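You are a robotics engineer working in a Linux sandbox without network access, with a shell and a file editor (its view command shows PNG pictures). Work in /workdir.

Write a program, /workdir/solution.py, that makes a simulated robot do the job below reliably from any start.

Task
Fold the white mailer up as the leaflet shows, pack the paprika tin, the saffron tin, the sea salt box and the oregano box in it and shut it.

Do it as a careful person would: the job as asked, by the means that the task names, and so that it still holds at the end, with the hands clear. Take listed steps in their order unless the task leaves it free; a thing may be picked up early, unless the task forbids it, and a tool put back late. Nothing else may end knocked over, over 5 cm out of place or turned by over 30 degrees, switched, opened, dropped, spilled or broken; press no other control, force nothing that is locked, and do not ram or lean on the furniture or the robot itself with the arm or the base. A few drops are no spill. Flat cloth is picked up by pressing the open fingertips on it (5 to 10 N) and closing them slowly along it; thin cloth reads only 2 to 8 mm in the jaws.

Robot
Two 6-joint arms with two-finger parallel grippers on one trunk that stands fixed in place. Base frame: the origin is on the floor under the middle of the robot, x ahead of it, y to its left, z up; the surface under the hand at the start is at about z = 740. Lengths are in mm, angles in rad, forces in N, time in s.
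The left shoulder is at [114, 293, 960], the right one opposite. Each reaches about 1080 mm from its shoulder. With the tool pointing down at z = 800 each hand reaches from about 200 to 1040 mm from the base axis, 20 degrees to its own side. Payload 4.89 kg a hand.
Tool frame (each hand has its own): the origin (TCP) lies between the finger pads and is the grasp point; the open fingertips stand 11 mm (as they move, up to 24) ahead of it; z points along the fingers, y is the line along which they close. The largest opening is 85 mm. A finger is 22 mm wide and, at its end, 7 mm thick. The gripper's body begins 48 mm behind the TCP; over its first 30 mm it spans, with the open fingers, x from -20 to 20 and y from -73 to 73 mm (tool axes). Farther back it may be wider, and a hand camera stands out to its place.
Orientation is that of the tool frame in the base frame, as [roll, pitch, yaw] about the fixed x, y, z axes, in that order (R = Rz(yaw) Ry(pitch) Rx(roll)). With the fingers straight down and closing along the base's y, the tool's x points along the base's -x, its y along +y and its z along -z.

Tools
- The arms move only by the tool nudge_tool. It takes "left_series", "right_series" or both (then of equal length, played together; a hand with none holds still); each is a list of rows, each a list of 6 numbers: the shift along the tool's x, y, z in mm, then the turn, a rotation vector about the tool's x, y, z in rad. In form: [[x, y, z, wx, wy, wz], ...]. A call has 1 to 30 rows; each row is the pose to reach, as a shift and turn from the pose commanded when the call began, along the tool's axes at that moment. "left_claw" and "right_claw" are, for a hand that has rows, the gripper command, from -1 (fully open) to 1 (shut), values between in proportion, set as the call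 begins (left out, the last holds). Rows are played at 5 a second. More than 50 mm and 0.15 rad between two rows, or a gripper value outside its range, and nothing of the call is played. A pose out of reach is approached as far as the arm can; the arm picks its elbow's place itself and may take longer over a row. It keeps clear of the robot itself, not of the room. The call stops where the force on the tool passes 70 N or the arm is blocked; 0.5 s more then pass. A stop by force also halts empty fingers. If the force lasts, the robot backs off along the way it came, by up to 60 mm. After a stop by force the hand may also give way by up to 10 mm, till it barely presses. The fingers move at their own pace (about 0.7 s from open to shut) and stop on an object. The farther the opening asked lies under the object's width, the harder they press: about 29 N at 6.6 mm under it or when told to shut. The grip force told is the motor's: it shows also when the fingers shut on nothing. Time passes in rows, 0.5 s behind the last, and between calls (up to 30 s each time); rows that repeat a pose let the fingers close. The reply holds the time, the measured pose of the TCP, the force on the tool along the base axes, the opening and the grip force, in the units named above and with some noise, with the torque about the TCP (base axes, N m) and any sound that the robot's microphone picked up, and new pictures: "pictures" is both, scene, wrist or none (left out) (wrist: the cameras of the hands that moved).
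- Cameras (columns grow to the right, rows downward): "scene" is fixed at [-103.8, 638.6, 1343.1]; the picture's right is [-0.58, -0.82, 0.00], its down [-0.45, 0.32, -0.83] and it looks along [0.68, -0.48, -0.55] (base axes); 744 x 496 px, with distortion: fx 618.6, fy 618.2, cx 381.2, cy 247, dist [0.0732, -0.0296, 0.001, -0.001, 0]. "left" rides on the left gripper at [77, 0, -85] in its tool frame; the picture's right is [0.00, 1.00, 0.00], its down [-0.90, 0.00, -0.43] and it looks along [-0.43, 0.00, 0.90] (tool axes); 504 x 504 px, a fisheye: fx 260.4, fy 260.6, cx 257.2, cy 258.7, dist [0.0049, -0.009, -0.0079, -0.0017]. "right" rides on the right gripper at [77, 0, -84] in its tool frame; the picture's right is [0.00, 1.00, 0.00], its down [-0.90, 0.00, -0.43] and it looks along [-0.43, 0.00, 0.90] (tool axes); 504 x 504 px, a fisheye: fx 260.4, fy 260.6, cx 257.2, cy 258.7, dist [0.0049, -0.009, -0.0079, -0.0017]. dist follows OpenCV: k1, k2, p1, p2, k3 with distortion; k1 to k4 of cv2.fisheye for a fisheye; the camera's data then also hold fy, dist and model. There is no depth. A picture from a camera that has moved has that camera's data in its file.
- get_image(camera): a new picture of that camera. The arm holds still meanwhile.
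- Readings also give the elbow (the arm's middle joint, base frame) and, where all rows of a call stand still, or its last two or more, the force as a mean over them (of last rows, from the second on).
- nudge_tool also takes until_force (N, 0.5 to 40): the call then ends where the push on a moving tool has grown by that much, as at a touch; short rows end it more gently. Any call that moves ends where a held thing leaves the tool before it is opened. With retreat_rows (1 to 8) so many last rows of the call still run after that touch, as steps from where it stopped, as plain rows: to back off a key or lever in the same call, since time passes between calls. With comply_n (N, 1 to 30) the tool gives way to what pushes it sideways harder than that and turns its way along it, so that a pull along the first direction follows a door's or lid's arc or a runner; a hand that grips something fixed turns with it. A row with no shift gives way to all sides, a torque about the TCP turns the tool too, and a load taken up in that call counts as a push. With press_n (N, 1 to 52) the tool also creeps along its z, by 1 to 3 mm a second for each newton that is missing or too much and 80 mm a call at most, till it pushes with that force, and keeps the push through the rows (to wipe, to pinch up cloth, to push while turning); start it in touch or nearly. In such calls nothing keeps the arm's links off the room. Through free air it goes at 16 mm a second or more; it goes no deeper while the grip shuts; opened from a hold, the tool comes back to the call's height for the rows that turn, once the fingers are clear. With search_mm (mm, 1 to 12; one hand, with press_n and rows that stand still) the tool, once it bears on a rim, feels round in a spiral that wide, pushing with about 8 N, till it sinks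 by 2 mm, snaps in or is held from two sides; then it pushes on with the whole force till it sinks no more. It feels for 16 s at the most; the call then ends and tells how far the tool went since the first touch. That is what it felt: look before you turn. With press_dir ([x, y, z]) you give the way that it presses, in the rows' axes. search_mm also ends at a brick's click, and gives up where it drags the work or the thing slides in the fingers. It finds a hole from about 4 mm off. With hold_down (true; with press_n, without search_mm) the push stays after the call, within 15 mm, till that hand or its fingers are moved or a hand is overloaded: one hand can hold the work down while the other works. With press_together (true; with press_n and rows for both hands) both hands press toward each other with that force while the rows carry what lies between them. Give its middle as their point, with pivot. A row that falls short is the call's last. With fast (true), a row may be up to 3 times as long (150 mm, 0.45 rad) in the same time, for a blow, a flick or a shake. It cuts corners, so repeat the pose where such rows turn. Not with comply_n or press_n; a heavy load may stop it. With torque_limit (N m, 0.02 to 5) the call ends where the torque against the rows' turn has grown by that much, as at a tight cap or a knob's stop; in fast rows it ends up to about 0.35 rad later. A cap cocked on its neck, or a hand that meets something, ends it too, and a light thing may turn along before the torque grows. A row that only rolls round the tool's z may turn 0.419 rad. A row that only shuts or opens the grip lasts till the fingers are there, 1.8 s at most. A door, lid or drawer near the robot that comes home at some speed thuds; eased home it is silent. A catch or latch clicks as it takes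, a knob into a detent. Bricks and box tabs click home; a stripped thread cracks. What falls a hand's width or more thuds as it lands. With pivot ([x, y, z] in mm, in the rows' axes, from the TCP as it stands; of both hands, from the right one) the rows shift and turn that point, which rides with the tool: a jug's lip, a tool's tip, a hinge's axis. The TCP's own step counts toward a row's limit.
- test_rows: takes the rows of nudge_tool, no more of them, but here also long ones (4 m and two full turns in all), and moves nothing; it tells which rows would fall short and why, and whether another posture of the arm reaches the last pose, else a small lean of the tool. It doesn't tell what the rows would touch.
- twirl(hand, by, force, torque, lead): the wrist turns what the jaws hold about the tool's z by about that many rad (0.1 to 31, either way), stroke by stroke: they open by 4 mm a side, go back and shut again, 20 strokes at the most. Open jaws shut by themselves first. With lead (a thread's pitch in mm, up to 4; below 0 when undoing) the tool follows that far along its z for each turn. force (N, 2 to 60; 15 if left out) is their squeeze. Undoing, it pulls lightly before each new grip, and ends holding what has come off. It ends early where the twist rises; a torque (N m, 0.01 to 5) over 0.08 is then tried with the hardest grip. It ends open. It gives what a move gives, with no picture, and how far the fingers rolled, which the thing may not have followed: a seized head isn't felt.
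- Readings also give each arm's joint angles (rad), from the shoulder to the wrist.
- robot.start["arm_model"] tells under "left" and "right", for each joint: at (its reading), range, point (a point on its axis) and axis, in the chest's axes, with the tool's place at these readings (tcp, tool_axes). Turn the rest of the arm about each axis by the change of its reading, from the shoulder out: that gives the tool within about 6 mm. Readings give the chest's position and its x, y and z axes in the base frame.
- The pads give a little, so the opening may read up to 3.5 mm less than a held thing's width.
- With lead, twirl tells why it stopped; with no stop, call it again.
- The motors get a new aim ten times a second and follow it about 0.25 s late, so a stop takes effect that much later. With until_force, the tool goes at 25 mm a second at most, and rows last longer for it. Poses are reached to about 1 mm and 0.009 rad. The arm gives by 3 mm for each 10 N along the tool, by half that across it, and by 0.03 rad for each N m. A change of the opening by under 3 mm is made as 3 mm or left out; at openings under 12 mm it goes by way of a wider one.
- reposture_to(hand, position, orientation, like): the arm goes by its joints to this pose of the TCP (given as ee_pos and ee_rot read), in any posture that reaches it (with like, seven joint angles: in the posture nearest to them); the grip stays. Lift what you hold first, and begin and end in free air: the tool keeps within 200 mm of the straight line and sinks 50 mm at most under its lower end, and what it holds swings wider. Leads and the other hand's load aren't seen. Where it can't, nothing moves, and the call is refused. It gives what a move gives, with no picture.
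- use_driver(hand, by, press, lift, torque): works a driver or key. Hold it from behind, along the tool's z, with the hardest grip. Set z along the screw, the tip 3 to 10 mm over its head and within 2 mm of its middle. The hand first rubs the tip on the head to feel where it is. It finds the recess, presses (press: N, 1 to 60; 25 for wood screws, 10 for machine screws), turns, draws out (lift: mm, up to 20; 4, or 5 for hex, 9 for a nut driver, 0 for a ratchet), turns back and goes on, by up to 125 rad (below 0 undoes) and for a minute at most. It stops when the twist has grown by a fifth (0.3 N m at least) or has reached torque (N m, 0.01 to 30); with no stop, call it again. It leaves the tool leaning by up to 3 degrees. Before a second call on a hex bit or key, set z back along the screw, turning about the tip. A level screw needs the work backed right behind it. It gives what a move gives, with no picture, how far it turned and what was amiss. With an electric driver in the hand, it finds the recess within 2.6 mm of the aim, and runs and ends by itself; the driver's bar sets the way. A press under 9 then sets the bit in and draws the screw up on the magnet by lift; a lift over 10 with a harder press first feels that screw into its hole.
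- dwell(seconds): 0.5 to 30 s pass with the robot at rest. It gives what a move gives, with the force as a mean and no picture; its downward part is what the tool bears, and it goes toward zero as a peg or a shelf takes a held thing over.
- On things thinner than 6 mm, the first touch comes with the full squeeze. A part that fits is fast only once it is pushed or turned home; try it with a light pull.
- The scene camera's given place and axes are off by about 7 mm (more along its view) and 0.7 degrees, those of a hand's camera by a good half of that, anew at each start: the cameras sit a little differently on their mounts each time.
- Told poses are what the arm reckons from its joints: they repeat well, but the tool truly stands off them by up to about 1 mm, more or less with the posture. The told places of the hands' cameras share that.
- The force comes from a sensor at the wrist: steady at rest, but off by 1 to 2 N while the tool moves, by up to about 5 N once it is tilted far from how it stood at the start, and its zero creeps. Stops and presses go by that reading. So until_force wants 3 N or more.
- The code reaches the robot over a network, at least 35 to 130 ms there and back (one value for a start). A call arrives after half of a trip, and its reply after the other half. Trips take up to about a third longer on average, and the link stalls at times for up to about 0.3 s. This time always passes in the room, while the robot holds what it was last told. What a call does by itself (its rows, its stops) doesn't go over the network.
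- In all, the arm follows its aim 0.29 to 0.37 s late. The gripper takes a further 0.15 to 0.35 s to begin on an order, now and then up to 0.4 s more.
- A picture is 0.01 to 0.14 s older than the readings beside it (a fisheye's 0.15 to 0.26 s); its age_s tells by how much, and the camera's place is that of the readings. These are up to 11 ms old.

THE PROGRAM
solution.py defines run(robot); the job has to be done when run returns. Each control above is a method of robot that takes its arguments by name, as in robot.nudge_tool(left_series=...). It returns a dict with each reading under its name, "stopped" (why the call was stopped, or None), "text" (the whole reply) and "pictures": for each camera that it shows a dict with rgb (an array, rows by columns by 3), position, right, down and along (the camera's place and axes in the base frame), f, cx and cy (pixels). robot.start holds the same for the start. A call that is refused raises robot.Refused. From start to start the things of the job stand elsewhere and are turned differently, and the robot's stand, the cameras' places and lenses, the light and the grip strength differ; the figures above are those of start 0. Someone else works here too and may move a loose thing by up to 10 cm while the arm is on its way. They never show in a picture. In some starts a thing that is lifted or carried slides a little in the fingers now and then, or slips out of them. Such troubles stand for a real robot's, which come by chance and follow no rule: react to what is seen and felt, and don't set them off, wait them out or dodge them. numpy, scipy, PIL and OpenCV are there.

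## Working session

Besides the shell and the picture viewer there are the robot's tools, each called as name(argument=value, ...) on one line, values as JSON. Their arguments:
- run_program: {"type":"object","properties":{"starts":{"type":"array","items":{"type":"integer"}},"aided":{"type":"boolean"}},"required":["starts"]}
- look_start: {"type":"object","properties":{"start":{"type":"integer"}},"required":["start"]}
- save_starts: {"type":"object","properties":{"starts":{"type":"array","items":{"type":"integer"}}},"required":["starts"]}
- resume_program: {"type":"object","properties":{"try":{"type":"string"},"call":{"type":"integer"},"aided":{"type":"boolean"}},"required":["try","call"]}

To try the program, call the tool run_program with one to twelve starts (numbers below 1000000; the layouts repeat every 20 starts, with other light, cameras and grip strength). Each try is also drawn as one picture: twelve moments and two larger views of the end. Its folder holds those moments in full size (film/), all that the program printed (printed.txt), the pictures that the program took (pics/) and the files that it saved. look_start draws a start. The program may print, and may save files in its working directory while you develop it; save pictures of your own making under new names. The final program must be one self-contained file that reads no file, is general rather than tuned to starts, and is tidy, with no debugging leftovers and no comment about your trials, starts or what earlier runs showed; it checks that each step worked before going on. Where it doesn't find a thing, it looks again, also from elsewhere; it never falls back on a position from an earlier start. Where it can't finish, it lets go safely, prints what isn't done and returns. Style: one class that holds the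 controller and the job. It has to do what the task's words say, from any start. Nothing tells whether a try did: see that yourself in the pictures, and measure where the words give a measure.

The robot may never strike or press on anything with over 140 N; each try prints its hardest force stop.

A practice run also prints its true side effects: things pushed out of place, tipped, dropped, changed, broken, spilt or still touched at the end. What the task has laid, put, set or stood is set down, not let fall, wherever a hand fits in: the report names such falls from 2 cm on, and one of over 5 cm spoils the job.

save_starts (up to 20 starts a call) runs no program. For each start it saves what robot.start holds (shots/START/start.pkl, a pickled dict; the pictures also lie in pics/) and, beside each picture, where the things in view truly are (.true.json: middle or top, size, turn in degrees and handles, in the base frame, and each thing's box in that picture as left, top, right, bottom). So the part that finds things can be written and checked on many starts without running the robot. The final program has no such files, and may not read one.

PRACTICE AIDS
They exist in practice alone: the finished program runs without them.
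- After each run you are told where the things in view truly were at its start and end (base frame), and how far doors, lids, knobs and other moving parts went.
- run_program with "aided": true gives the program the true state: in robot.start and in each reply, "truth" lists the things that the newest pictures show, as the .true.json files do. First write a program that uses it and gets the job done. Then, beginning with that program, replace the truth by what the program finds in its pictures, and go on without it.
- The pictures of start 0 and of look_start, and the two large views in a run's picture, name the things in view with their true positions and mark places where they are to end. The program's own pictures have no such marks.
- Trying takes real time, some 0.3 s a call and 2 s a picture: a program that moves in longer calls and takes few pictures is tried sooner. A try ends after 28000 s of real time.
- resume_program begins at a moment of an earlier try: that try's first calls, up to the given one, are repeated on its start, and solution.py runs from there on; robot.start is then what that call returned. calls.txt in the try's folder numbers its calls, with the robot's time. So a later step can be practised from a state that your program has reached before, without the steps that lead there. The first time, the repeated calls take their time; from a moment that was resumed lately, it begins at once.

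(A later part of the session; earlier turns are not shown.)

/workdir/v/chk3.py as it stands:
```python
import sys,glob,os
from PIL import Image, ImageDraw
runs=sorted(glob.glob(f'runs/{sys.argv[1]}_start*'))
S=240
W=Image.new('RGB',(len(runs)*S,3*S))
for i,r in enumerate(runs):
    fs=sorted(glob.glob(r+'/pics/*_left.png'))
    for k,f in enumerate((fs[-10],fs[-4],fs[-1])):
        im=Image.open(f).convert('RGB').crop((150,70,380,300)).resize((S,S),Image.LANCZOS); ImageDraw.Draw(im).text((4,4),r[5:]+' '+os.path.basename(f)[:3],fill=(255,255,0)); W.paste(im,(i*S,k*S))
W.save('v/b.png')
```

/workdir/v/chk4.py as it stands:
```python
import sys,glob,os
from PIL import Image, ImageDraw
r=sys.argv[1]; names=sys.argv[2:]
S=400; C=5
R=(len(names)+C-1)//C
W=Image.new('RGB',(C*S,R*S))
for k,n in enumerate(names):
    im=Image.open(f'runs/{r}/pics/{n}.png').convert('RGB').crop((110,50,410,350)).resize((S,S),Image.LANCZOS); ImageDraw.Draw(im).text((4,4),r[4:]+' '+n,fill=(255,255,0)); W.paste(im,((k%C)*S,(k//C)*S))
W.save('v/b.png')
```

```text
truly, at the end (base frame, mm): white mailer left wall top middle [459.0, 86.0, 794.0], turned to 94.5 degrees (shut 90.0, open 0.0); white mailer right wall top middle [467.0, -84.0, 794.0], turned to 94.9 degrees (shut 90.0, open 0.0); white mailer lid middle [464.0, 1.0, 792.0], turned to 91.5 degrees (shut 90.0, open 0.0); white mailer left lid wing middle [461.0, 77.0, 773.0], turned to 92.7 degrees (shut 90.0, open 0.0); white mailer right lid wing middle [468.0, -75.0, 773.0], turned to 93.9 degrees (shut 90.0, open 0.0); white mailer left inner wall middle [460.0, 82.0, 768.0], turned to 84.7 degrees (shut 90.0, open 0.0); white mailer left outer wall middle [459.0, 89.0, 768.0], turned to 89.5 degrees (shut 90.0, open 0.0); white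 mailer right inner wall middle [467.0, -81.0, 768.0], turned to 84.3 degrees (shut 90.0, open 0.0); white mailer right outer wall middle [468.0, -88.0, 768.0], turned to 89.5 degrees (shut 90.0, open 0.0); white mailer front wall middle [412.0, -2.0, 768.0], turned to 89.3 degrees (shut 90.0, open 0.0); white mailer tuck flap middle [415.0, -2.0, 767.0], turned to 88.0 degrees (shut 90.0, open 0.0); white mailer back wall middle [514.0, 3.0, 768.0], turned to 91.2 degrees (shut 90.0, open 0.0); mailer leaflet middle [833.0, -3.0, 873.0], turned -90.0 degrees
truly, parts that move: white mailer right inner wall turns from 90 (shut) to 0 (open) degrees: -0 at the start, -0 to 100.6 on the way, 84.3 at the end; white mailer left front ear turns from 90 (shut) to 0 (open) degrees: -0 at the start, -0.4 to 146.7 on the way, 89.4 at the end; white mailer right wall top turns from 90 (shut) to 0 (open) degrees: -0 at the start, -0 to 98.5 on the way, 94.9 at the end; white mailer left inner wall turns from 90 (shut) to 0 (open) degrees: -0 at the start, -0 to 100.1 on the way, 84.7 at the end; white mailer left wall top turns from 90 (shut) to 0 (open) degrees: -0 at the start, -0 to 98.3 on the way, 94.5 at the end; white mailer right back ear turns from 90 (shut) to 0 (open) degrees: 0 at the start, -11.6 to 148.1 on the way, 89.4 at the end; white mailer right outer wall turns from 90 (shut) to 0 (open) degrees: -0 at the start, -0.1 to 90.5 on the way, 89.5 at the end; white mailer left outer wall turns from 90 (shut) to 0 (open) degrees: -0 at the start, -0.1 to 90.5 on the way, 89.5 at the end
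The mailer is folded, packed and shut.

start 64: the program ran to its end; ended at 919 s after 410 calls; force stops 0; side effects: none; picture: runs/098_start64/film.png
truly, at the start (base frame, mm): white mailer middle [483.0, -98.0, 741.0], turned -58.0 degrees; paprika tin middle [514.0, 173.0, 749.0], turned -94.0 degrees; white mailer inside top [486.0, -96.0, 743.0], turned -58.0 degrees; saffron tin middle [389.0, -323.0, 748.0], turned -54.0 degrees; sea salt box middle [639.0, -320.0, 749.0], turned -96.0 degrees; oregano box middle [467.0, 314.0, 749.0], turned 80.0 degrees; white mailer right inner wall middle [575.0, -245.0, 741.0], turned to -0.0 degrees (shut 90.0, open 0.0); white mailer right wall top middle [560.0, -221.0, 741.0], turned to -0.0 degrees (shut 90.0, open 0.0); white mailer right outer wall middle [544.0, -195.0, 741.0], turned to -0.0 degrees (shut 90.0, open 0.0); white mailer left lid wing middle [564.0, 66.0, 741.0], turned to 0.0 degrees (shut 90.0, open 0.0); white mailer right back ear middle [605.0, -148.0, 741.0], turned to 0.0 degrees (shut 90.0, open 0.0); white mailer left back ear middle [491.0, 34.0, 741.0], turned to 0.0 degrees (shut 90.0, open 0.0); white mailer right lid wing middle [665.0, -97.0, 741.0], turned to 0.0 degrees (shut 90.0, open 0.0); white mailer right front ear middle [475.0, -229.0, 741.0], turned to -0.0 degrees (shut 90.0, open 0.0); white mailer left inner wall middle [391.0, 50.0, 741.0], turned to -0.0 degrees (shut 90.0, open 0.0); white mailer left wall top middle [406.0, 25.0, 741.0], turned to -0.0 degrees (shut 90.0, open 0.0)
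truly, at the end (base frame, mm): white mailer left wall top middle [466.0, 84.0, 794.0], turned to 94.3 degrees (shut 90.0, open 0.0); white mailer right wall top middle [468.0, -86.0, 794.0], turned to 94.9 degrees (shut 90.0, open 0.0); white mailer lid middle [467.0, -1.0, 792.0], turned to 91.3 degrees (shut 90.0, open 0.0); white mailer left lid wing middle [466.0, 75.0, 773.0], turned to 93.1 degrees (shut 90.0, open 0.0); white mailer right lid wing middle [468.0, -77.0, 773.0], turned to 93.1 degrees (shut 90.0, open 0.0); white mailer left inner wall middle [466.0, 80.0, 768.0], turned to 84.9 degrees (shut 90.0, open 0.0); white mailer left outer wall middle [466.0, 87.0, 768.0], turned to 89.5 degrees (shut 90.0, open 0.0); white mailer right inner wall middle [468.0, -83.0, 768.0], turned to 84.3 degrees (shut 90.0, open 0.0); white mailer right outer wall middle [468.0, -90.0, 768.0], turned to 89.5 degrees (shut 90.0, open 0.0); white mailer front wall middle [415.0, -2.0, 768.0], turned to 89.1 degrees (shut 90.0, open 0.0); white mailer tuck flap middle [418.0, -2.0, 767.0], turned to 88.2 degrees (shut 90.0, open 0.0); white mailer back wall middle [518.0, -1.0, 768.0], turned to 91.3 degrees (shut 90.0, open 0.0); mailer leaflet middle [842.0, -12.0, 873.0], turned -81.0 degrees
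truly, parts that move: white mailer right inner wall turns from 90 (shut) to 0 (open) degrees: -0 at the start, -0 to 109.9 on the way, 84.3 at the end; white mailer right wall top turns from 90 (shut) to 0 (open) degrees: -0 at the start, -0 to 98.8 on the way, 94.9 at the end; white mailer right outer wall turns from 90 (shut) to 0 (open) degrees: -0 at the start, -0.1 to 90.5 on the way, 89.5 at the end; white mailer left lid wing turns from 90 (shut) to 0 (open) degrees: 0 at the start, -0.2 to 171.1 on the way, 93.1 at the end; white mailer right back ear turns from 90 (shut) to 0 (open) degrees: 0 at the start, -11.8 to 143 on the way, 89.4 at the end; white mailer left back ear turns from 90 (shut) to 0 (open) degrees: 0 at the start, 0 to 143.4 on the way, 89.4 at the end; white mailer right lid wing turns from 90 (shut) to 0 (open) degrees: 0 at the start, 0 to 169.7 on the way, 93.1 at the end; white mailer right front ear turns from 90 (shut) to 0 (open) degrees: -0 at the start, -0 to 148.4 on the way, 89.4 at the end
The mailer is folded, packed and shut.

start 65: the program ran to its end; ended at 948 s after 425 calls; force stops 0; side effects: none; picture: runs/098_start65/film.png
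truly, at the start (base frame, mm): white mailer middle [484.0, -53.0, 741.0], turned -105.0 degrees; paprika tin middle [471.0, 355.0, 749.0], turned -150.0 degrees; white mailer inside top [488.0, -54.0, 743.0], turned -105.0 degrees; saffron tin middle [396.0, -334.0, 748.0], turned -162.0 degrees; sea salt box middle [498.0, -296.0, 749.0], turned -43.0 degrees; oregano box middle [620.0, 181.0, 749.0], turned -131.0 degrees; white mailer right back ear middle [530.0, -176.0, 741.0], turned to 0.0 degrees (shut 90.0, open 0.0); white mailer right lid wing middle [609.0, -186.0, 741.0], turned to 0.0 degrees (shut 90.0, open 0.0); white mailer left inner wall middle [529.0, 115.0, 741.0], turned to -0.0 degrees (shut 90.0, open 0.0); white mailer right inner wall middle [439.0, -220.0, 741.0], turned to -0.0 degrees (shut 90.0, open 0.0); white mailer right wall top middle [446.0, -192.0, 741.0], turned to -0.0 degrees (shut 90.0, open 0.0); white mailer right outer wall middle [454.0, -164.0, 741.0], turned to -0.0 degrees (shut 90.0, open 0.0); white mailer left wall top middle [522.0, 87.0, 741.0], turned to -0.0 degrees (shut 90.0, open 0.0); white mailer left outer wall middle [514.0, 58.0, 741.0], turned to -0.0 degrees (shut 90.0, open 0.0); white mailer back wall middle [560.0, -73.0, 741.0], turned to -0.0 degrees (shut 90.0, open 0.0); white mailer lid middle [633.0, -93.0, 741.0], turned to -0.0 degrees (shut 90.0, open 0.0)
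truly, at the end (base frame, mm): white mailer right wall top middle [517.0, -85.0, 794.0], turned to 94.7 degrees (shut 90.0, open 0.0); white mailer left wall top middle [524.0, 85.0, 794.0], turned to 94.6 degrees (shut 90.0, open 0.0); white mailer lid middle [521.0, 0.0, 792.0], turned to 91.4 degrees (shut 90.0, open 0.0); white mailer right lid wing middle [518.0, -76.0, 773.0], turned to 93.7 degrees (shut 90.0, open 0.0); white mailer left lid wing middle [524.0, 76.0, 773.0], turned to 93.3 degrees (shut 90.0, open 0.0); white mailer right inner wall middle [518.0, -81.0, 768.0], turned to 84.5 degrees (shut 90.0, open 0.0); white mailer right outer wall middle [517.0, -88.0, 768.0], turned to 89.5 degrees (shut 90.0, open 0.0); white mailer left inner wall middle [523.0, 81.0, 768.0], turned to 84.6 degrees (shut 90.0, open 0.0); white mailer left outer wall middle [524.0, 89.0, 768.0], turned to 89.5 degrees (shut 90.0, open 0.0); white mailer front wall middle [469.0, 2.0, 768.0], turned to 89.2 degrees (shut 90.0, open 0.0); white mailer tuck flap middle [472.0, 2.0, 767.0], turned to 88.1 degrees (shut 90.0, open 0.0); white mailer back wall middle [571.0, -2.0, 768.0], turned to 91.2 degrees (shut 90.0, open 0.0); mailer leaflet middle [890.0, -115.0, 873.0], turned -104.0 degrees
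truly, parts that move: white mailer right back ear turns from 90 (shut) to 0 (open) degrees: 0 at the start, -12.3 to 142.3 on the way, 89.4 at the end; white mailer right lid wing turns from 90 (shut) to 0 (open) degrees: 0 at the start, 0 to 172 on the way, 93.7 at the end; white mailer left inner wall turns from 90 (shut) to 0 (open) degrees: -0 at the start, -0 to 110.3 on the way, 84.6 at the end; white mailer right inner wall turns from 90 (shut) to 0 (open) degrees: -0 at the start, -0 to 109.3 on the way, 84.5 at the end; white mailer right wall top turns from 90 (shut) to 0 (open) degrees: -0 at the start, -0 to 98.2 on the way, 94.7 at the end; white mailer right outer wall turns from 90 (shut) to 0 (open) degrees: -0 at the start, -0.1 to 90.5 on the way, 89.5 at the end; white mailer left wall top turns from 90 (shut) to 0 (open) degrees: -0 at the start, -0 to 99.1 on the way, 94.6 at the end; white mailer left outer wall turns from 90 (shut) to 0 (open) degrees: -0 at the start, -0.1 to 90.5 on the way, 89.5 at the end
The mailer is folded, packed and shut.

start 66: the program ran to its end; ended at 909 s after 413 calls; force stops 0; side effects: none; picture: runs/098_start66/film.png
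truly, at the start (base frame, mm): white mailer middle [510.0, 165.0, 741.0], turned -93.0 degrees; paprika tin middle [683.0, 343.0, 749.0], turned 15.0 degrees; white mailer inside top [514.0, 164.0, 743.0], turned -93.0 degrees; saffron tin middle [511.0, -145.0, 748.0], turned 78.0 degrees; sea salt box middle [588.0, -286.0, 749.0], turned 52.0 degrees; oregano box middle [519.0, 418.0, 749.0], turned -26.0 degrees; white mailer right inner wall middle [502.0, -9.0, 741.0], turned to -0.0 degrees (shut 90.0, open 0.0); white mailer right wall top middle [504.0, 20.0, 741.0], turned to -0.0 degrees (shut 90.0, open 0.0); white mailer right outer wall middle [505.0, 50.0, 741.0], turned to -0.0 degrees (shut 90.0, open 0.0); white mailer right back ear middle [582.0, 54.0, 741.0], turned to 0.0 degrees (shut 90.0, open 0.0); white mailer right lid wing middle [661.0, 61.0, 741.0], turned to 0.0 degrees (shut 90.0, open 0.0); white mailer right front ear middle [429.0, 61.0, 741.0], turned to -0.0 degrees (shut 90.0, open 0.0); white mailer left lid wing middle [670.0, 253.0, 741.0], turned to 0.0 degrees (shut 90.0, open 0.0); white mailer left back ear middle [592.0, 268.0, 741.0], turned to 0.0 degrees (shut 90.0, open 0.0); white mailer left inner wall middle [518.0, 338.0, 741.0], turned to -0.0 degrees (shut 90.0, open 0.0); white mailer left wall top middle [517.0, 309.0, 741.0], turned to -0.0 degrees (shut 90.0, open 0.0)
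truly, at the end (base frame, mm): white mailer right wall top middle [525.0, -81.0, 794.0], turned to 94.9 degrees (shut 90.0, open 0.0); white mailer left wall top middle [528.0, 90.0, 794.0], turned to 94.7 degrees (shut 90.0, open 0.0); white mailer lid middle [527.0, 4.0, 792.0], turned to 91.3 degrees (shut 90.0, open 0.0); white mailer right lid wing middle [525.0, -71.0, 773.0], turned to 93.8 degrees (shut 90.0, open 0.0); white mailer left lid wing middle [528.0, 80.0, 773.0], turned to 92.9 degrees (shut 90.0, open 0.0); white mailer right inner wall middle [525.0, -77.0, 768.0], turned to 84.3 degrees (shut 90.0, open 0.0); white mailer left inner wall middle [528.0, 86.0, 768.0], turned to 84.5 degrees (shut 90.0, open 0.0); white mailer right outer wall middle [524.0, -84.0, 768.0], turned to 89.5 degrees (shut 90.0, open 0.0); white mailer left outer wall middle [528.0, 93.0, 768.0], turned to 89.5 degrees (shut 90.0, open 0.0); white mailer front wall middle [474.0, 6.0, 768.0], turned to 89.1 degrees (shut 90.0, open 0.0); white mailer tuck flap middle [477.0, 5.0, 767.0], turned to 88.2 degrees (shut 90.0, open 0.0); white mailer back wall middle [577.0, 3.0, 768.0], turned to 91.3 degrees (shut 90.0, open 0.0); mailer leaflet middle [886.0, 219.0, 873.0], turned -88.0 degrees
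truly, parts that move: white mailer right inner wall turns from 90 (shut) to 0 (open) degrees: -0 at the start, -0 to 109.4 on the way, 84.3 at the end; white mailer right wall top turns from 90 (shut) to 0 (open) degrees: -0 at the start, -0 to 98.8 on the way, 94.9 at the end; white mailer right outer wall turns from 90 (shut) to 0 (open) degrees: -0 at the start, -0.1 to 90.5 on the way, 89.5 at the end; white mailer right back ear turns from 90 (shut) to 0 (open) degrees: 0 at the start, -12.4 to 143.1 on the way, 89.4 at the end; white mailer right lid wing turns from 90 (shut) to 0 (open) degrees: 0 at the start, 0 to 172 on the way, 93.8 at the end; white mailer right front ear turns from 90 (shut) to 0 (open) degrees: -0 at the start, -0 to 146.4 on the way, 89.4 at the end; white mailer left lid wing turns from 90 (shut) to 0 (open) degrees: 0 at the start, -0.6 to 172 on the way, 92.9 at the end; white mailer left back ear turns from 90 (shut) to 0 (open) degrees: 0 at the start, 0 to 145.3 on the way, 89.4 at the end
The mailer is folded, packed and shut.

start 67: the program ran to its end; ended at 937 s after 414 calls; force stops 0; side effects: none; picture: runs/098_start67/film.png
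truly, at the start (base frame, mm): white mailer middle [652.0, 24.0, 741.0], turned -99.0 degrees; paprika tin middle [540.0, 337.0, 749.0], turned 152.0 degrees; white mailer inside top [656.0, 23.0, 743.0], turned -99.0 degrees; saffron tin middle [654.0, -232.0, 748.0], turned -51.0 degrees; sea salt box middle [507.0, -342.0, 749.0], turned -172.0 degrees; oregano box middle [683.0, 389.0, 749.0], turned 119.0 degrees; white mailer left inner wall middle [678.0, 196.0, 741.0], turned to -0.0 degrees (shut 90.0, open 0.0); white mailer left wall top middle [674.0, 167.0, 741.0], turned to -0.0 degrees (shut 90.0, open 0.0); white mailer right inner wall middle [626.0, -148.0, 741.0], turned to -0.0 degrees (shut 90.0, open 0.0); white mailer left outer wall middle [669.0, 138.0, 741.0], turned to -0.0 degrees (shut 90.0, open 0.0); white mailer right wall top middle [631.0, -119.0, 741.0], turned to -0.0 degrees (shut 90.0, open 0.0); white mailer right front ear middle [561.0, -71.0, 741.0], turned to -0.0 degrees (shut 90.0, open 0.0); white mailer left front ear middle [593.0, 142.0, 741.0], turned to -0.0 degrees (shut 90.0, open 0.0); white mailer left back ear middle [744.0, 119.0, 741.0], turned to 0.0 degrees (shut 90.0, open 0.0); white mailer right outer wall middle [635.0, -90.0, 741.0], turned to -0.0 degrees (shut 90.0, open 0.0); white mailer left lid wing middle [820.0, 96.0, 741.0], turned to 0.0 degrees (shut 90.0, open 0.0)
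truly, at the end (base frame, mm): white mailer right wall top middle [568.0, -86.0, 794.0], turned to 94.9 degrees (shut 90.0, open 0.0); white mailer left wall top middle [570.0, 85.0, 794.0], turned to 94.7 degrees (shut 90.0, open 0.0); white mailer lid middle [569.0, -1.0, 792.0], turned to 91.4 degrees (shut 90.0, open 0.0); white mailer right lid wing middle [568.0, -77.0, 773.0], turned to 93.1 degrees (shut 90.0, open 0.0); white mailer left lid wing middle [571.0, 75.0, 773.0], turned to 94.1 degrees (shut 90.0, open 0.0); white mailer right inner wall middle [568.0, -82.0, 768.0], turned to 84.3 degrees (shut 90.0, open 0.0); white mailer right outer wall middle [568.0, -89.0, 768.0], turned to 89.5 degrees (shut 90.0, open 0.0); white mailer left inner wall middle [570.0, 81.0, 768.0], turned to 84.5 degrees (shut 90.0, open 0.0); white mailer left outer wall middle [570.0, 88.0, 768.0], turned to 89.5 degrees (shut 90.0, open 0.0); white mailer front wall middle [517.0, 0.0, 768.0], turned to 89.3 degrees (shut 90.0, open 0.0); white mailer tuck flap middle [520.0, 0.0, 767.0], turned to 88.0 degrees (shut 90.0, open 0.0); white mailer back wall middle [620.0, -1.0, 768.0], turned to 91.2 degrees (shut 90.0, open 0.0)
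truly, parts that move: white mailer left inner wall turns from 90 (shut) to 0 (open) degrees: -0 at the start, -0 to 100.2 on the way, 84.5 at the end; white mailer left wall top turns from 90 (shut) to 0 (open) degrees: -0 at the start, -0 to 98.4 on the way, 94.7 at the end; white mailer right inner wall turns from 90 (shut) to 0 (open) degrees: -0 at the start, -0.3 to 108.7 on the way, 84.3 at the end; white mailer left outer wall turns from 90 (shut) to 0 (open) degrees: -0 at the start, -0.1 to 90.5 on the way, 89.5 at the end; white mailer right wall top turns from 90 (shut) to 0 (open) degrees: -0 at the start, -0.5 to 98.9 on the way, 94.9 at the end; white mailer right front ear turns from 90 (shut) to 0 (open) degrees: -0 at the start, -0.3 to 147.7 on the way, 89.4 at the end; white mailer left front ear turns from 90 (shut) to 0 (open) degrees: -0 at the start, -0 to 145.4 on the way, 89.4 at the end; white mailer left back ear turns from 90 (shut) to 0 (open) degrees: 0 at the start, 0 to 143.3 on the way, 89.4 at the end
The mailer is folded, packed and shut.
```

```bash
cd /workdir && sed -i 's/^S=240/S=200/' v/chk3.py && python3 v/chk3.py 098
```

```text
(no output)
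```

View /workdir/v/b.png

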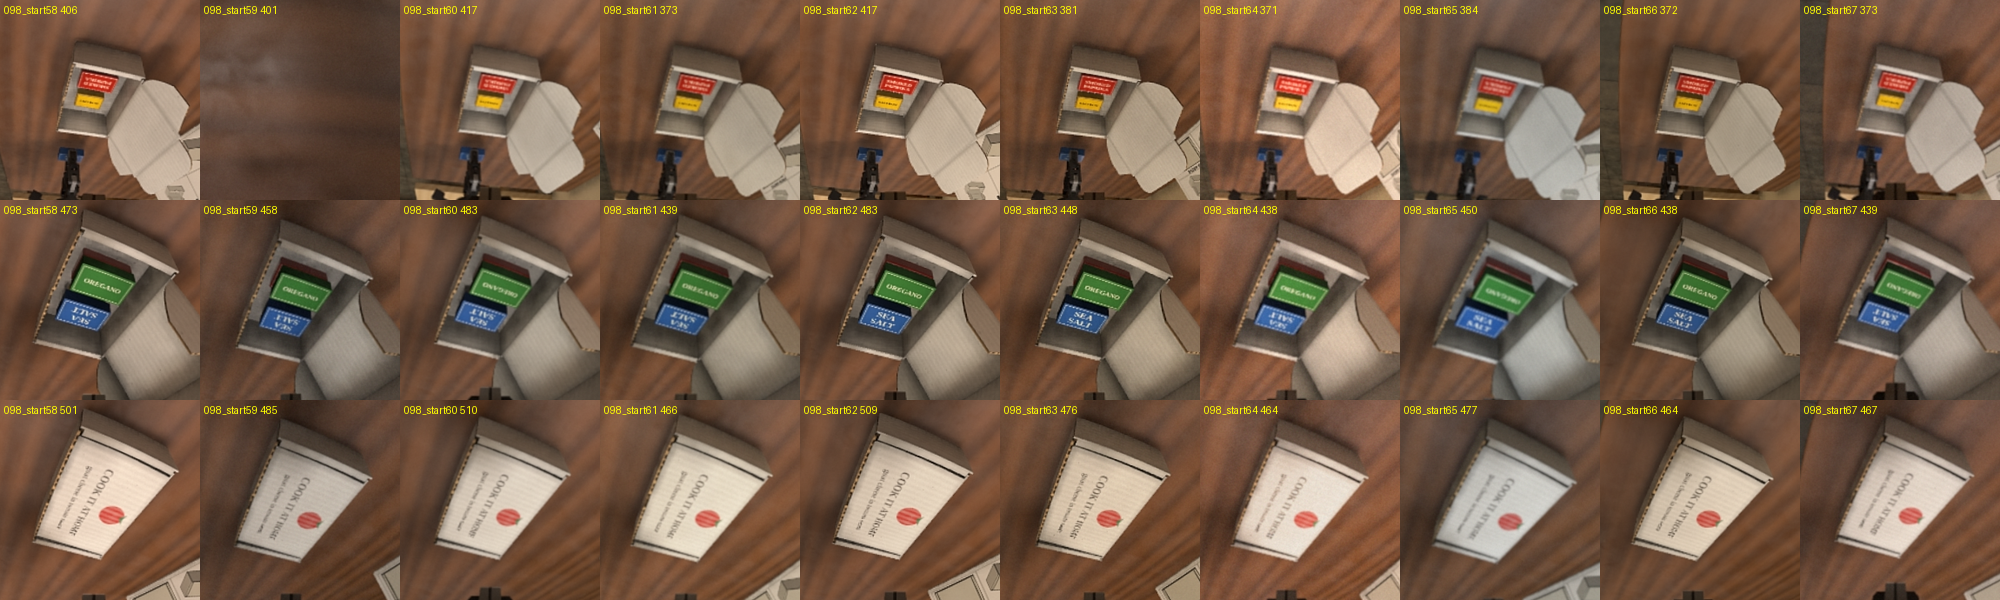

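View /workdir/runs/098_start58/film.png

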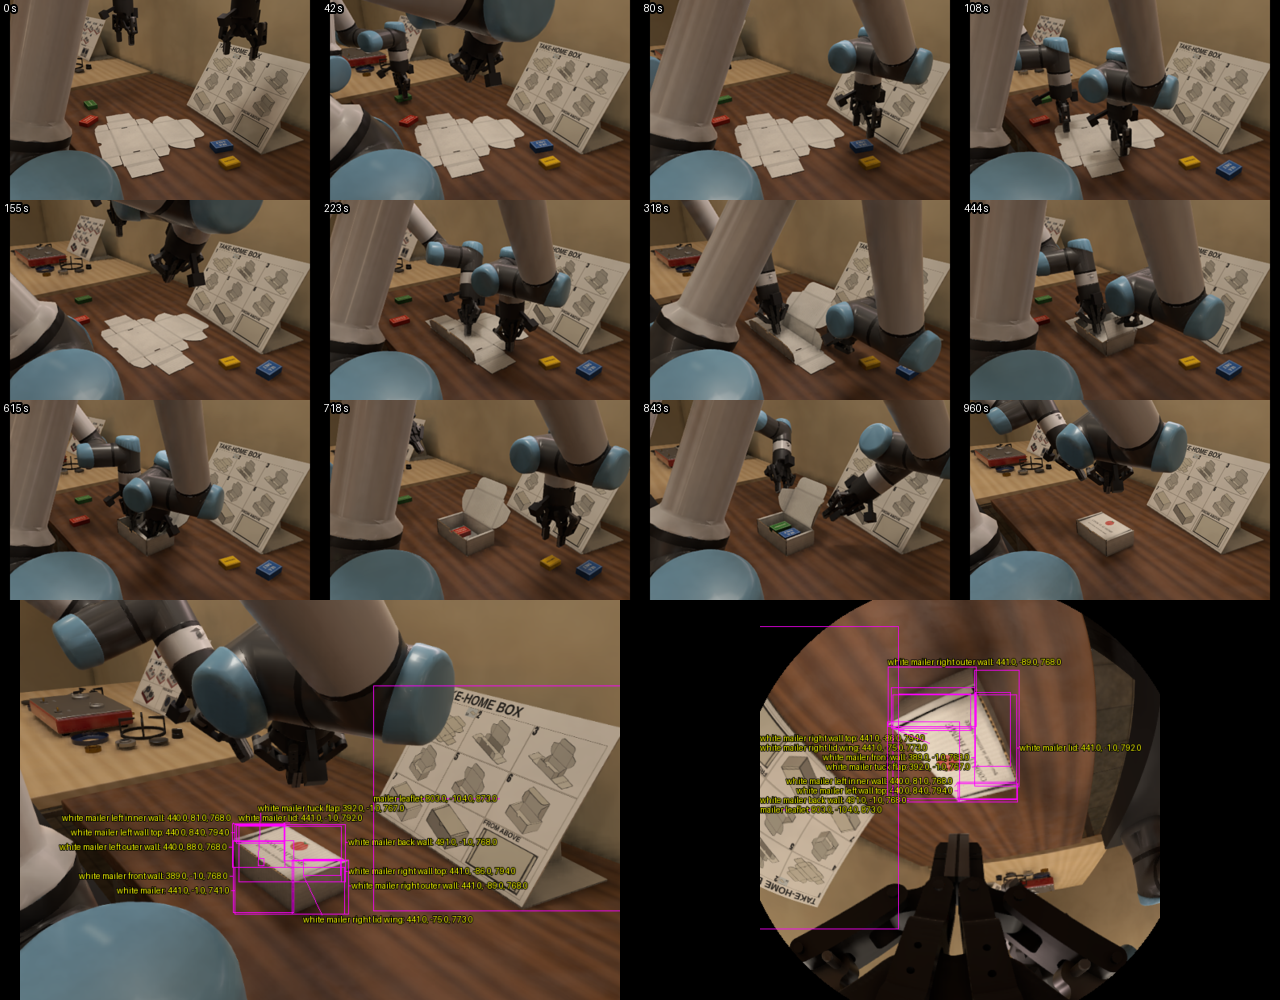

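```bash
cd /workdir && python3 v/chk4.py 098_start59 $(ls runs/098_start59/pics/*_left.png | tail -17 | head -10 | xargs -n1 basename | sed 's/.png//')
```

```text
(no output)
```

View /workdir/v/b.png

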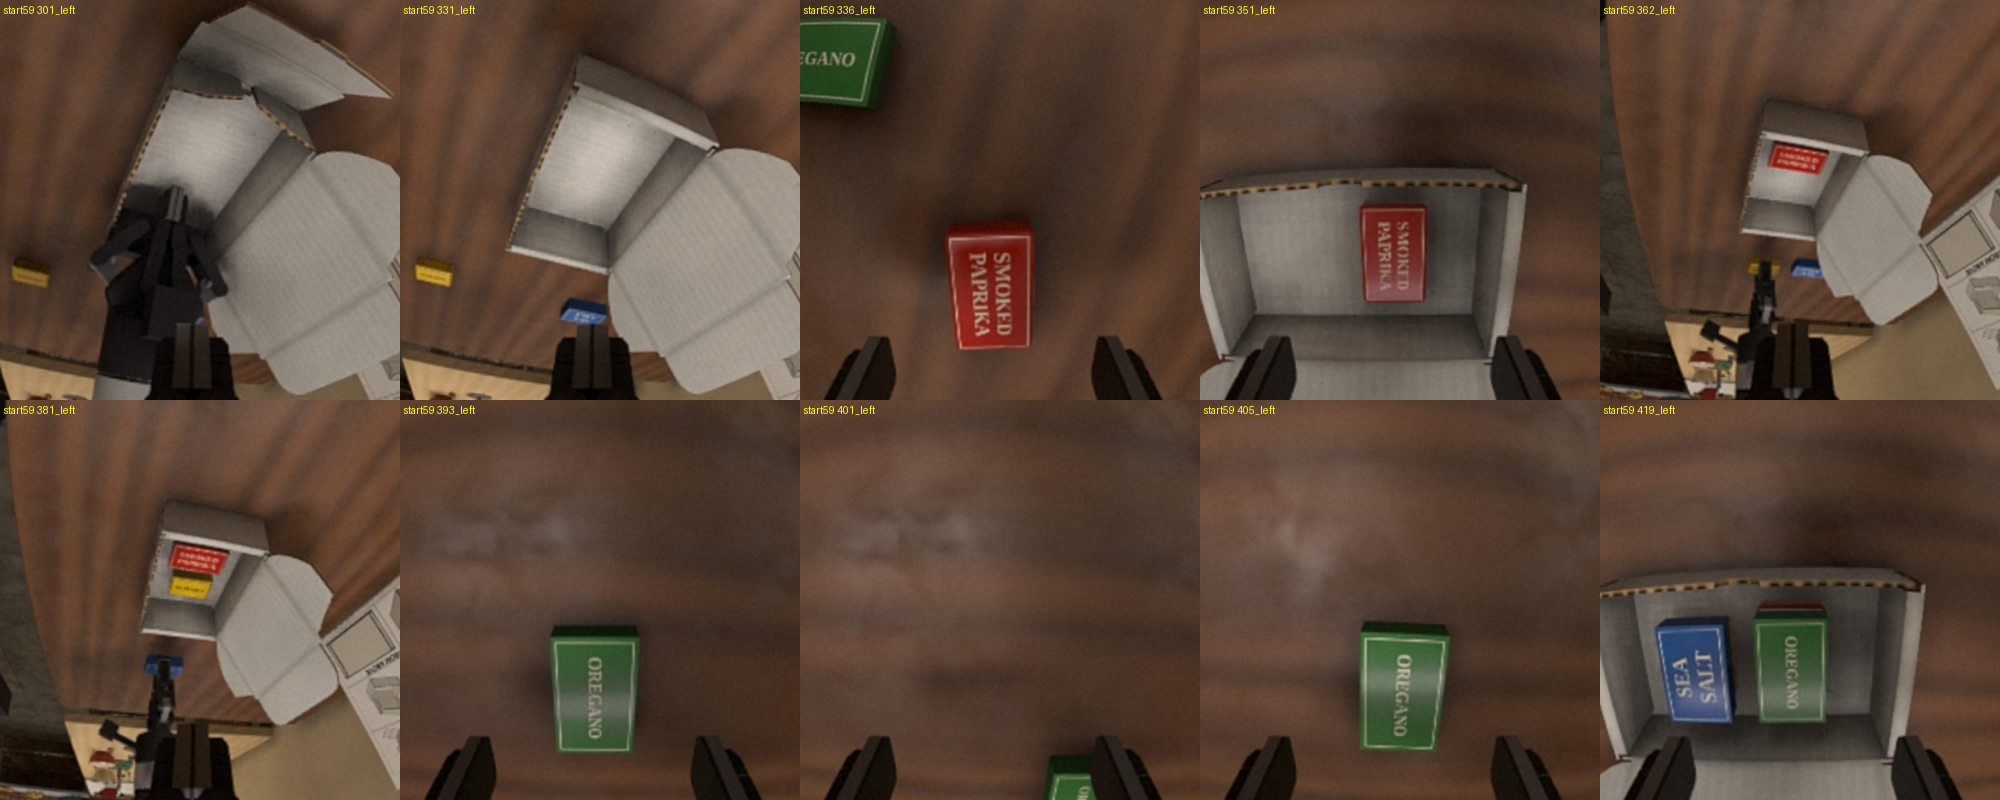

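run_program(starts=[68,69,70,71,72,73,74,75,76,77])

```text
start 68: the program ran to its end; ended at 935 s after 436 calls; force stops 0; side effects: none; picture: runs/099_start68/film.png
truly, at the start (base frame, mm): white mailer middle [484.0, -50.0, 741.0], turned -131.0 degrees; paprika tin middle [327.0, 63.0, 749.0], turned 48.0 degrees; white mailer inside top [487.0, -53.0, 743.0], turned -131.0 degrees; saffron tin middle [309.0, -327.0, 748.0], turned -10.0 degrees; sea salt box middle [321.0, -240.0, 749.0], turned 108.0 degrees; oregano box middle [398.0, 167.0, 749.0], turned 46.0 degrees; white mailer right lid wing middle [537.0, -225.0, 741.0], turned to 0.0 degrees (shut 90.0, open 0.0); white mailer right back ear middle [471.0, -181.0, 741.0], turned to 0.0 degrees (shut 90.0, open 0.0); white mailer tuck flap middle [655.0, -200.0, 741.0], turned to -0.0 degrees (shut 90.0, open 0.0); white mailer lid middle [600.0, -152.0, 741.0], turned to -0.0 degrees (shut 90.0, open 0.0); mailer leaflet middle [815.0, -12.0, 873.0], turned -92.0 degrees; white mailer left inner wall middle [599.0, 80.0, 741.0], turned to -0.0 degrees (shut 90.0, open 0.0); white mailer back wall middle [543.0, -102.0, 741.0], turned to -0.0 degrees (shut 90.0, open 0.0); white mailer right wall top middle [388.0, -159.0, 741.0], turned to -0.0 degrees (shut 90.0, open 0.0); white mailer right outer wall middle [408.0, -137.0, 741.0], turned to -0.0 degrees (shut 90.0, open 0.0); white mailer right inner wall middle [369.0, -181.0, 741.0], turned to -0.0 degrees (shut 90.0, open 0.0)
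truly, at the end (base frame, mm): white mailer left wall top middle [449.0, 83.0, 794.0], turned to 94.7 degrees (shut 90.0, open 0.0); white mailer right wall top middle [447.0, -87.0, 794.0], turned to 94.9 degrees (shut 90.0, open 0.0); white mailer lid middle [448.0, -2.0, 792.0], turned to 91.4 degrees (shut 90.0, open 0.0); white mailer left lid wing middle [449.0, 74.0, 773.0], turned to 92.2 degrees (shut 90.0, open 0.0); white mailer right lid wing middle [447.0, -78.0, 773.0], turned to 93.4 degrees (shut 90.0, open 0.0); white mailer left inner wall middle [449.0, 79.0, 768.0], turned to 84.5 degrees (shut 90.0, open 0.0); white mailer right inner wall middle [447.0, -84.0, 768.0], turned to 84.3 degrees (shut 90.0, open 0.0); white mailer left outer wall middle [449.0, 86.0, 768.0], turned to 89.5 degrees (shut 90.0, open 0.0); white mailer right outer wall middle [446.0, -91.0, 768.0], turned to 89.5 degrees (shut 90.0, open 0.0); white mailer front wall middle [396.0, -2.0, 768.0], turned to 89.3 degrees (shut 90.0, open 0.0); white mailer tuck flap middle [399.0, -2.0, 767.0], turned to 88.0 degrees (shut 90.0, open 0.0); white mailer back wall middle [499.0, -3.0, 768.0], turned to 91.2 degrees (shut 90.0, open 0.0); mailer leaflet middle [815.0, -12.0, 873.0], turned -92.0 degrees
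truly, parts that move: white mailer right lid wing turns from 90 (shut) to 0 (open) degrees: 0 at the start, 0 to 172 on the way, 93.4 at the end; white mailer right back ear turns from 90 (shut) to 0 (open) degrees: 0 at the start, -13.2 to 144.1 on the way, 89.4 at the end; white mailer tuck flap turns from 90 (shut) to 0 (open) degrees: -0 at the start, -0 to 117.5 on the way, 88 at the end; white mailer lid turns from 90 (shut) to 0 (open) degrees: -0 at the start, -52.2 to 91.5 on the way, 91.4 at the end; white mailer left inner wall turns from 90 (shut) to 0 (open) degrees: -0 at the start, -0 to 99.5 on the way, 84.5 at the end; white mailer back wall turns from 90 (shut) to 0 (open) degrees: -0 at the start, -0.1 to 131.9 on the way, 91.2 at the end; white mailer right wall top turns from 90 (shut) to 0 (open) degrees: -0 at the start, -0.1 to 98.6 on the way, 94.9 at the end; white mailer right outer wall turns from 90 (shut) to 0 (open) degrees: -0 at the start, -0.1 to 90.5 on the way, 89.5 at the end
The mailer is folded, packed and shut.

start 69: the program ran to its end; ended at 883 s after 402 calls; force stops 0; side effects: none; picture: runs/099_start69/film.png
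truly, at the start (base frame, mm): white mailer middle [537.0, 98.0, 741.0], turned -94.0 degrees; paprika tin middle [496.0, 457.0, 749.0], turned 2.0 degrees; white mailer inside top [541.0, 97.0, 743.0], turned -94.0 degrees; saffron tin middle [468.0, -190.0, 748.0], turned 79.0 degrees; sea salt box middle [644.0, -163.0, 749.0], turned 106.0 degrees; oregano box middle [632.0, 428.0, 749.0], turned 28.0 degrees; white mailer right wall top middle [528.0, -47.0, 741.0], turned to -0.0 degrees (shut 90.0, open 0.0); white mailer right inner wall middle [526.0, -76.0, 741.0], turned to -0.0 degrees (shut 90.0, open 0.0); white mailer right outer wall middle [530.0, -17.0, 741.0], turned to -0.0 degrees (shut 90.0, open 0.0); white mailer right back ear middle [607.0, -14.0, 741.0], turned to 0.0 degrees (shut 90.0, open 0.0); white mailer right front ear middle [454.0, -5.0, 741.0], turned to -0.0 degrees (shut 90.0, open 0.0); white mailer right lid wing middle [686.0, -8.0, 741.0], turned to 0.0 degrees (shut 90.0, open 0.0); white mailer back wall middle [615.0, 93.0, 741.0], turned to -0.0 degrees (shut 90.0, open 0.0); white mailer front wall middle [459.0, 103.0, 741.0], turned to 0.0 degrees (shut 90.0, open 0.0); white mailer lid middle [691.0, 88.0, 741.0], turned to -0.0 degrees (shut 90.0, open 0.0); white mailer left inner wall middle [548.0, 271.0, 741.0], turned to -0.0 degrees (shut 90.0, open 0.0)
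truly, at the end (base frame, mm): white mailer left wall top middle [525.0, 86.0, 794.0], turned to 94.6 degrees (shut 90.0, open 0.0); white mailer right wall top middle [527.0, -84.0, 794.0], turned to 94.9 degrees (shut 90.0, open 0.0); white mailer lid middle [526.0, 1.0, 792.0], turned to 91.3 degrees (shut 90.0, open 0.0); white mailer left lid wing middle [526.0, 77.0, 773.0], turned to 94.3 degrees (shut 90.0, open 0.0); white mailer right lid wing middle [527.0, -74.0, 773.0], turned to 94.3 degrees (shut 90.0, open 0.0); white mailer left inner wall middle [525.0, 83.0, 768.0], turned to 84.6 degrees (shut 90.0, open 0.0); white mailer left outer wall middle [525.0, 90.0, 768.0], turned to 89.5 degrees (shut 90.0, open 0.0); white mailer right inner wall middle [527.0, -80.0, 768.0], turned to 84.3 degrees (shut 90.0, open 0.0); white mailer right outer wall middle [527.0, -87.0, 768.0], turned to 89.5 degrees (shut 90.0, open 0.0); white mailer front wall middle [474.0, 1.0, 768.0], turned to 89.2 degrees (shut 90.0, open 0.0); white mailer tuck flap middle [477.0, 1.0, 767.0], turned to 88.2 degrees (shut 90.0, open 0.0); white mailer back wall middle [577.0, 2.0, 768.0], turned to 91.3 degrees (shut 90.0, open 0.0); mailer leaflet middle [927.0, 72.0, 873.0], turned -100.0 degrees
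truly, parts that move: white mailer right wall top turns from 90 (shut) to 0 (open) degrees: -0 at the start, -0 to 98.4 on the way, 94.9 at the end; white mailer right inner wall turns from 90 (shut) to 0 (open) degrees: -0 at the start, -0 to 109.1 on the way, 84.3 at the end; white mailer right outer wall turns from 90 (shut) to 0 (open) degrees: -0 at the start, -0.1 to 90.5 on the way, 89.5 at the end; white mailer right back ear turns from 90 (shut) to 0 (open) degrees: 0 at the start, -11.4 to 143.3 on the way, 89.4 at the end; white mailer right front ear turns from 90 (shut) to 0 (open) degrees: -0 at the start, -0 to 147 on the way, 89.4 at the end; white mailer right lid wing turns from 90 (shut) to 0 (open) degrees: 0 at the start, 0 to 172 on the way, 94.3 at the end; white mailer back wall turns from 90 (shut) to 0 (open) degrees: -0 at the start, -0 to 132.3 on the way, 91.3 at the end; white mailer front wall turns from 90 (shut) to 0 (open) degrees: 0 at the start, 0 to 132.6 on the way, 89.2 at the end
The mailer is folded, packed and shut.

start 70: the program ran to its end; ended at 895 s after 414 calls; force stops 0; side effects: none; picture: runs/099_start70/film.png
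truly, at the start (base frame, mm): white mailer middle [475.0, 51.0, 741.0], turned -115.0 degrees; paprika tin middle [383.0, 439.0, 749.0], turned 139.0 degrees; white mailer inside top [478.0, 49.0, 743.0], turned -115.0 degrees; saffron tin middle [430.0, -283.0, 748.0], turned 115.0 degrees; sea salt box middle [556.0, -190.0, 749.0], turned -133.0 degrees; oregano box middle [462.0, 326.0, 749.0], turned -143.0 degrees; white mailer right lid wing middle [574.0, -103.0, 741.0], turned to 0.0 degrees (shut 90.0, open 0.0); white mailer right back ear middle [498.0, -79.0, 741.0], turned to 0.0 degrees (shut 90.0, open 0.0); white mailer lid middle [614.0, -16.0, 741.0], turned to -0.0 degrees (shut 90.0, open 0.0); white mailer back wall middle [545.0, 17.0, 741.0], turned to -0.0 degrees (shut 90.0, open 0.0); white mailer right outer wall middle [425.0, -53.0, 741.0], turned to -0.0 degrees (shut 90.0, open 0.0); white mailer tuck flap middle [680.0, -47.0, 741.0], turned to -0.0 degrees (shut 90.0, open 0.0); white mailer right wall top middle [412.0, -80.0, 741.0], turned to -0.0 degrees (shut 90.0, open 0.0); white mailer left inner wall middle [549.0, 208.0, 741.0], turned to -0.0 degrees (shut 90.0, open 0.0); white mailer right inner wall middle [400.0, -106.0, 741.0], turned to -0.0 degrees (shut 90.0, open 0.0); white mailer left wall top middle [537.0, 181.0, 741.0], turned to -0.0 degrees (shut 90.0, open 0.0)
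truly, at the end (base frame, mm): white mailer right wall top middle [478.0, -86.0, 794.0], turned to 94.9 degrees (shut 90.0, open 0.0); white mailer left wall top middle [481.0, 85.0, 794.0], turned to 94.7 degrees (shut 90.0, open 0.0); white mailer lid middle [480.0, 0.0, 792.0], turned to 91.4 degrees (shut 90.0, open 0.0); white mailer right lid wing middle [479.0, -76.0, 773.0], turned to 92.9 degrees (shut 90.0, open 0.0); white mailer left lid wing middle [481.0, 76.0, 773.0], turned to 92.3 degrees (shut 90.0, open 0.0); white mailer right inner wall middle [478.0, -82.0, 768.0], turned to 84.3 degrees (shut 90.0, open 0.0); white mailer right outer wall middle [478.0, -89.0, 768.0], turned to 89.5 degrees (shut 90.0, open 0.0); white mailer left inner wall middle [481.0, 81.0, 768.0], turned to 84.5 degrees (shut 90.0, open 0.0); white mailer left outer wall middle [481.0, 88.0, 768.0], turned to 89.5 degrees (shut 90.0, open 0.0); white mailer front wall middle [428.0, 0.0, 768.0], turned to 89.2 degrees (shut 90.0, open 0.0); white mailer tuck flap middle [431.0, 0.0, 767.0], turned to 88.1 degrees (shut 90.0, open 0.0); white mailer back wall middle [530.0, -1.0, 768.0], turned to 91.2 degrees (shut 90.0, open 0.0); mailer leaflet middle [846.0, 32.0, 873.0], turned -90.0 degrees
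truly, parts that move: white mailer right lid wing turns from 90 (shut) to 0 (open) degrees: 0 at the start, 0 to 170.6 on the way, 92.9 at the end; white mailer right back ear turns from 90 (shut) to 0 (open) degrees: 0 at the start, -12.5 to 142.6 on the way, 89.4 at the end; white mailer lid turns from 90 (shut) to 0 (open) degrees: -0 at the start, -54.2 to 91.4 on the way, 91.4 at the end; white mailer back wall turns from 90 (shut) to 0 (open) degrees: -0 at the start, -0 to 132.7 on the way, 91.2 at the end; white mailer right outer wall turns from 90 (shut) to 0 (open) degrees: -0 at the start, -0.1 to 90.5 on the way, 89.5 at the end; white mailer tuck flap turns from 90 (shut) to 0 (open) degrees: -0 at the start, -0.3 to 118.8 on the way, 88.1 at the end; white mailer right wall top turns from 90 (shut) to 0 (open) degrees: -0 at the start, -0 to 98.6 on the way, 94.9 at the end; white mailer left inner wall turns from 90 (shut) to 0 (open) degrees: -0 at the start, -0 to 109.6 on the way, 84.5 at the end
The mailer is folded, packed and shut.

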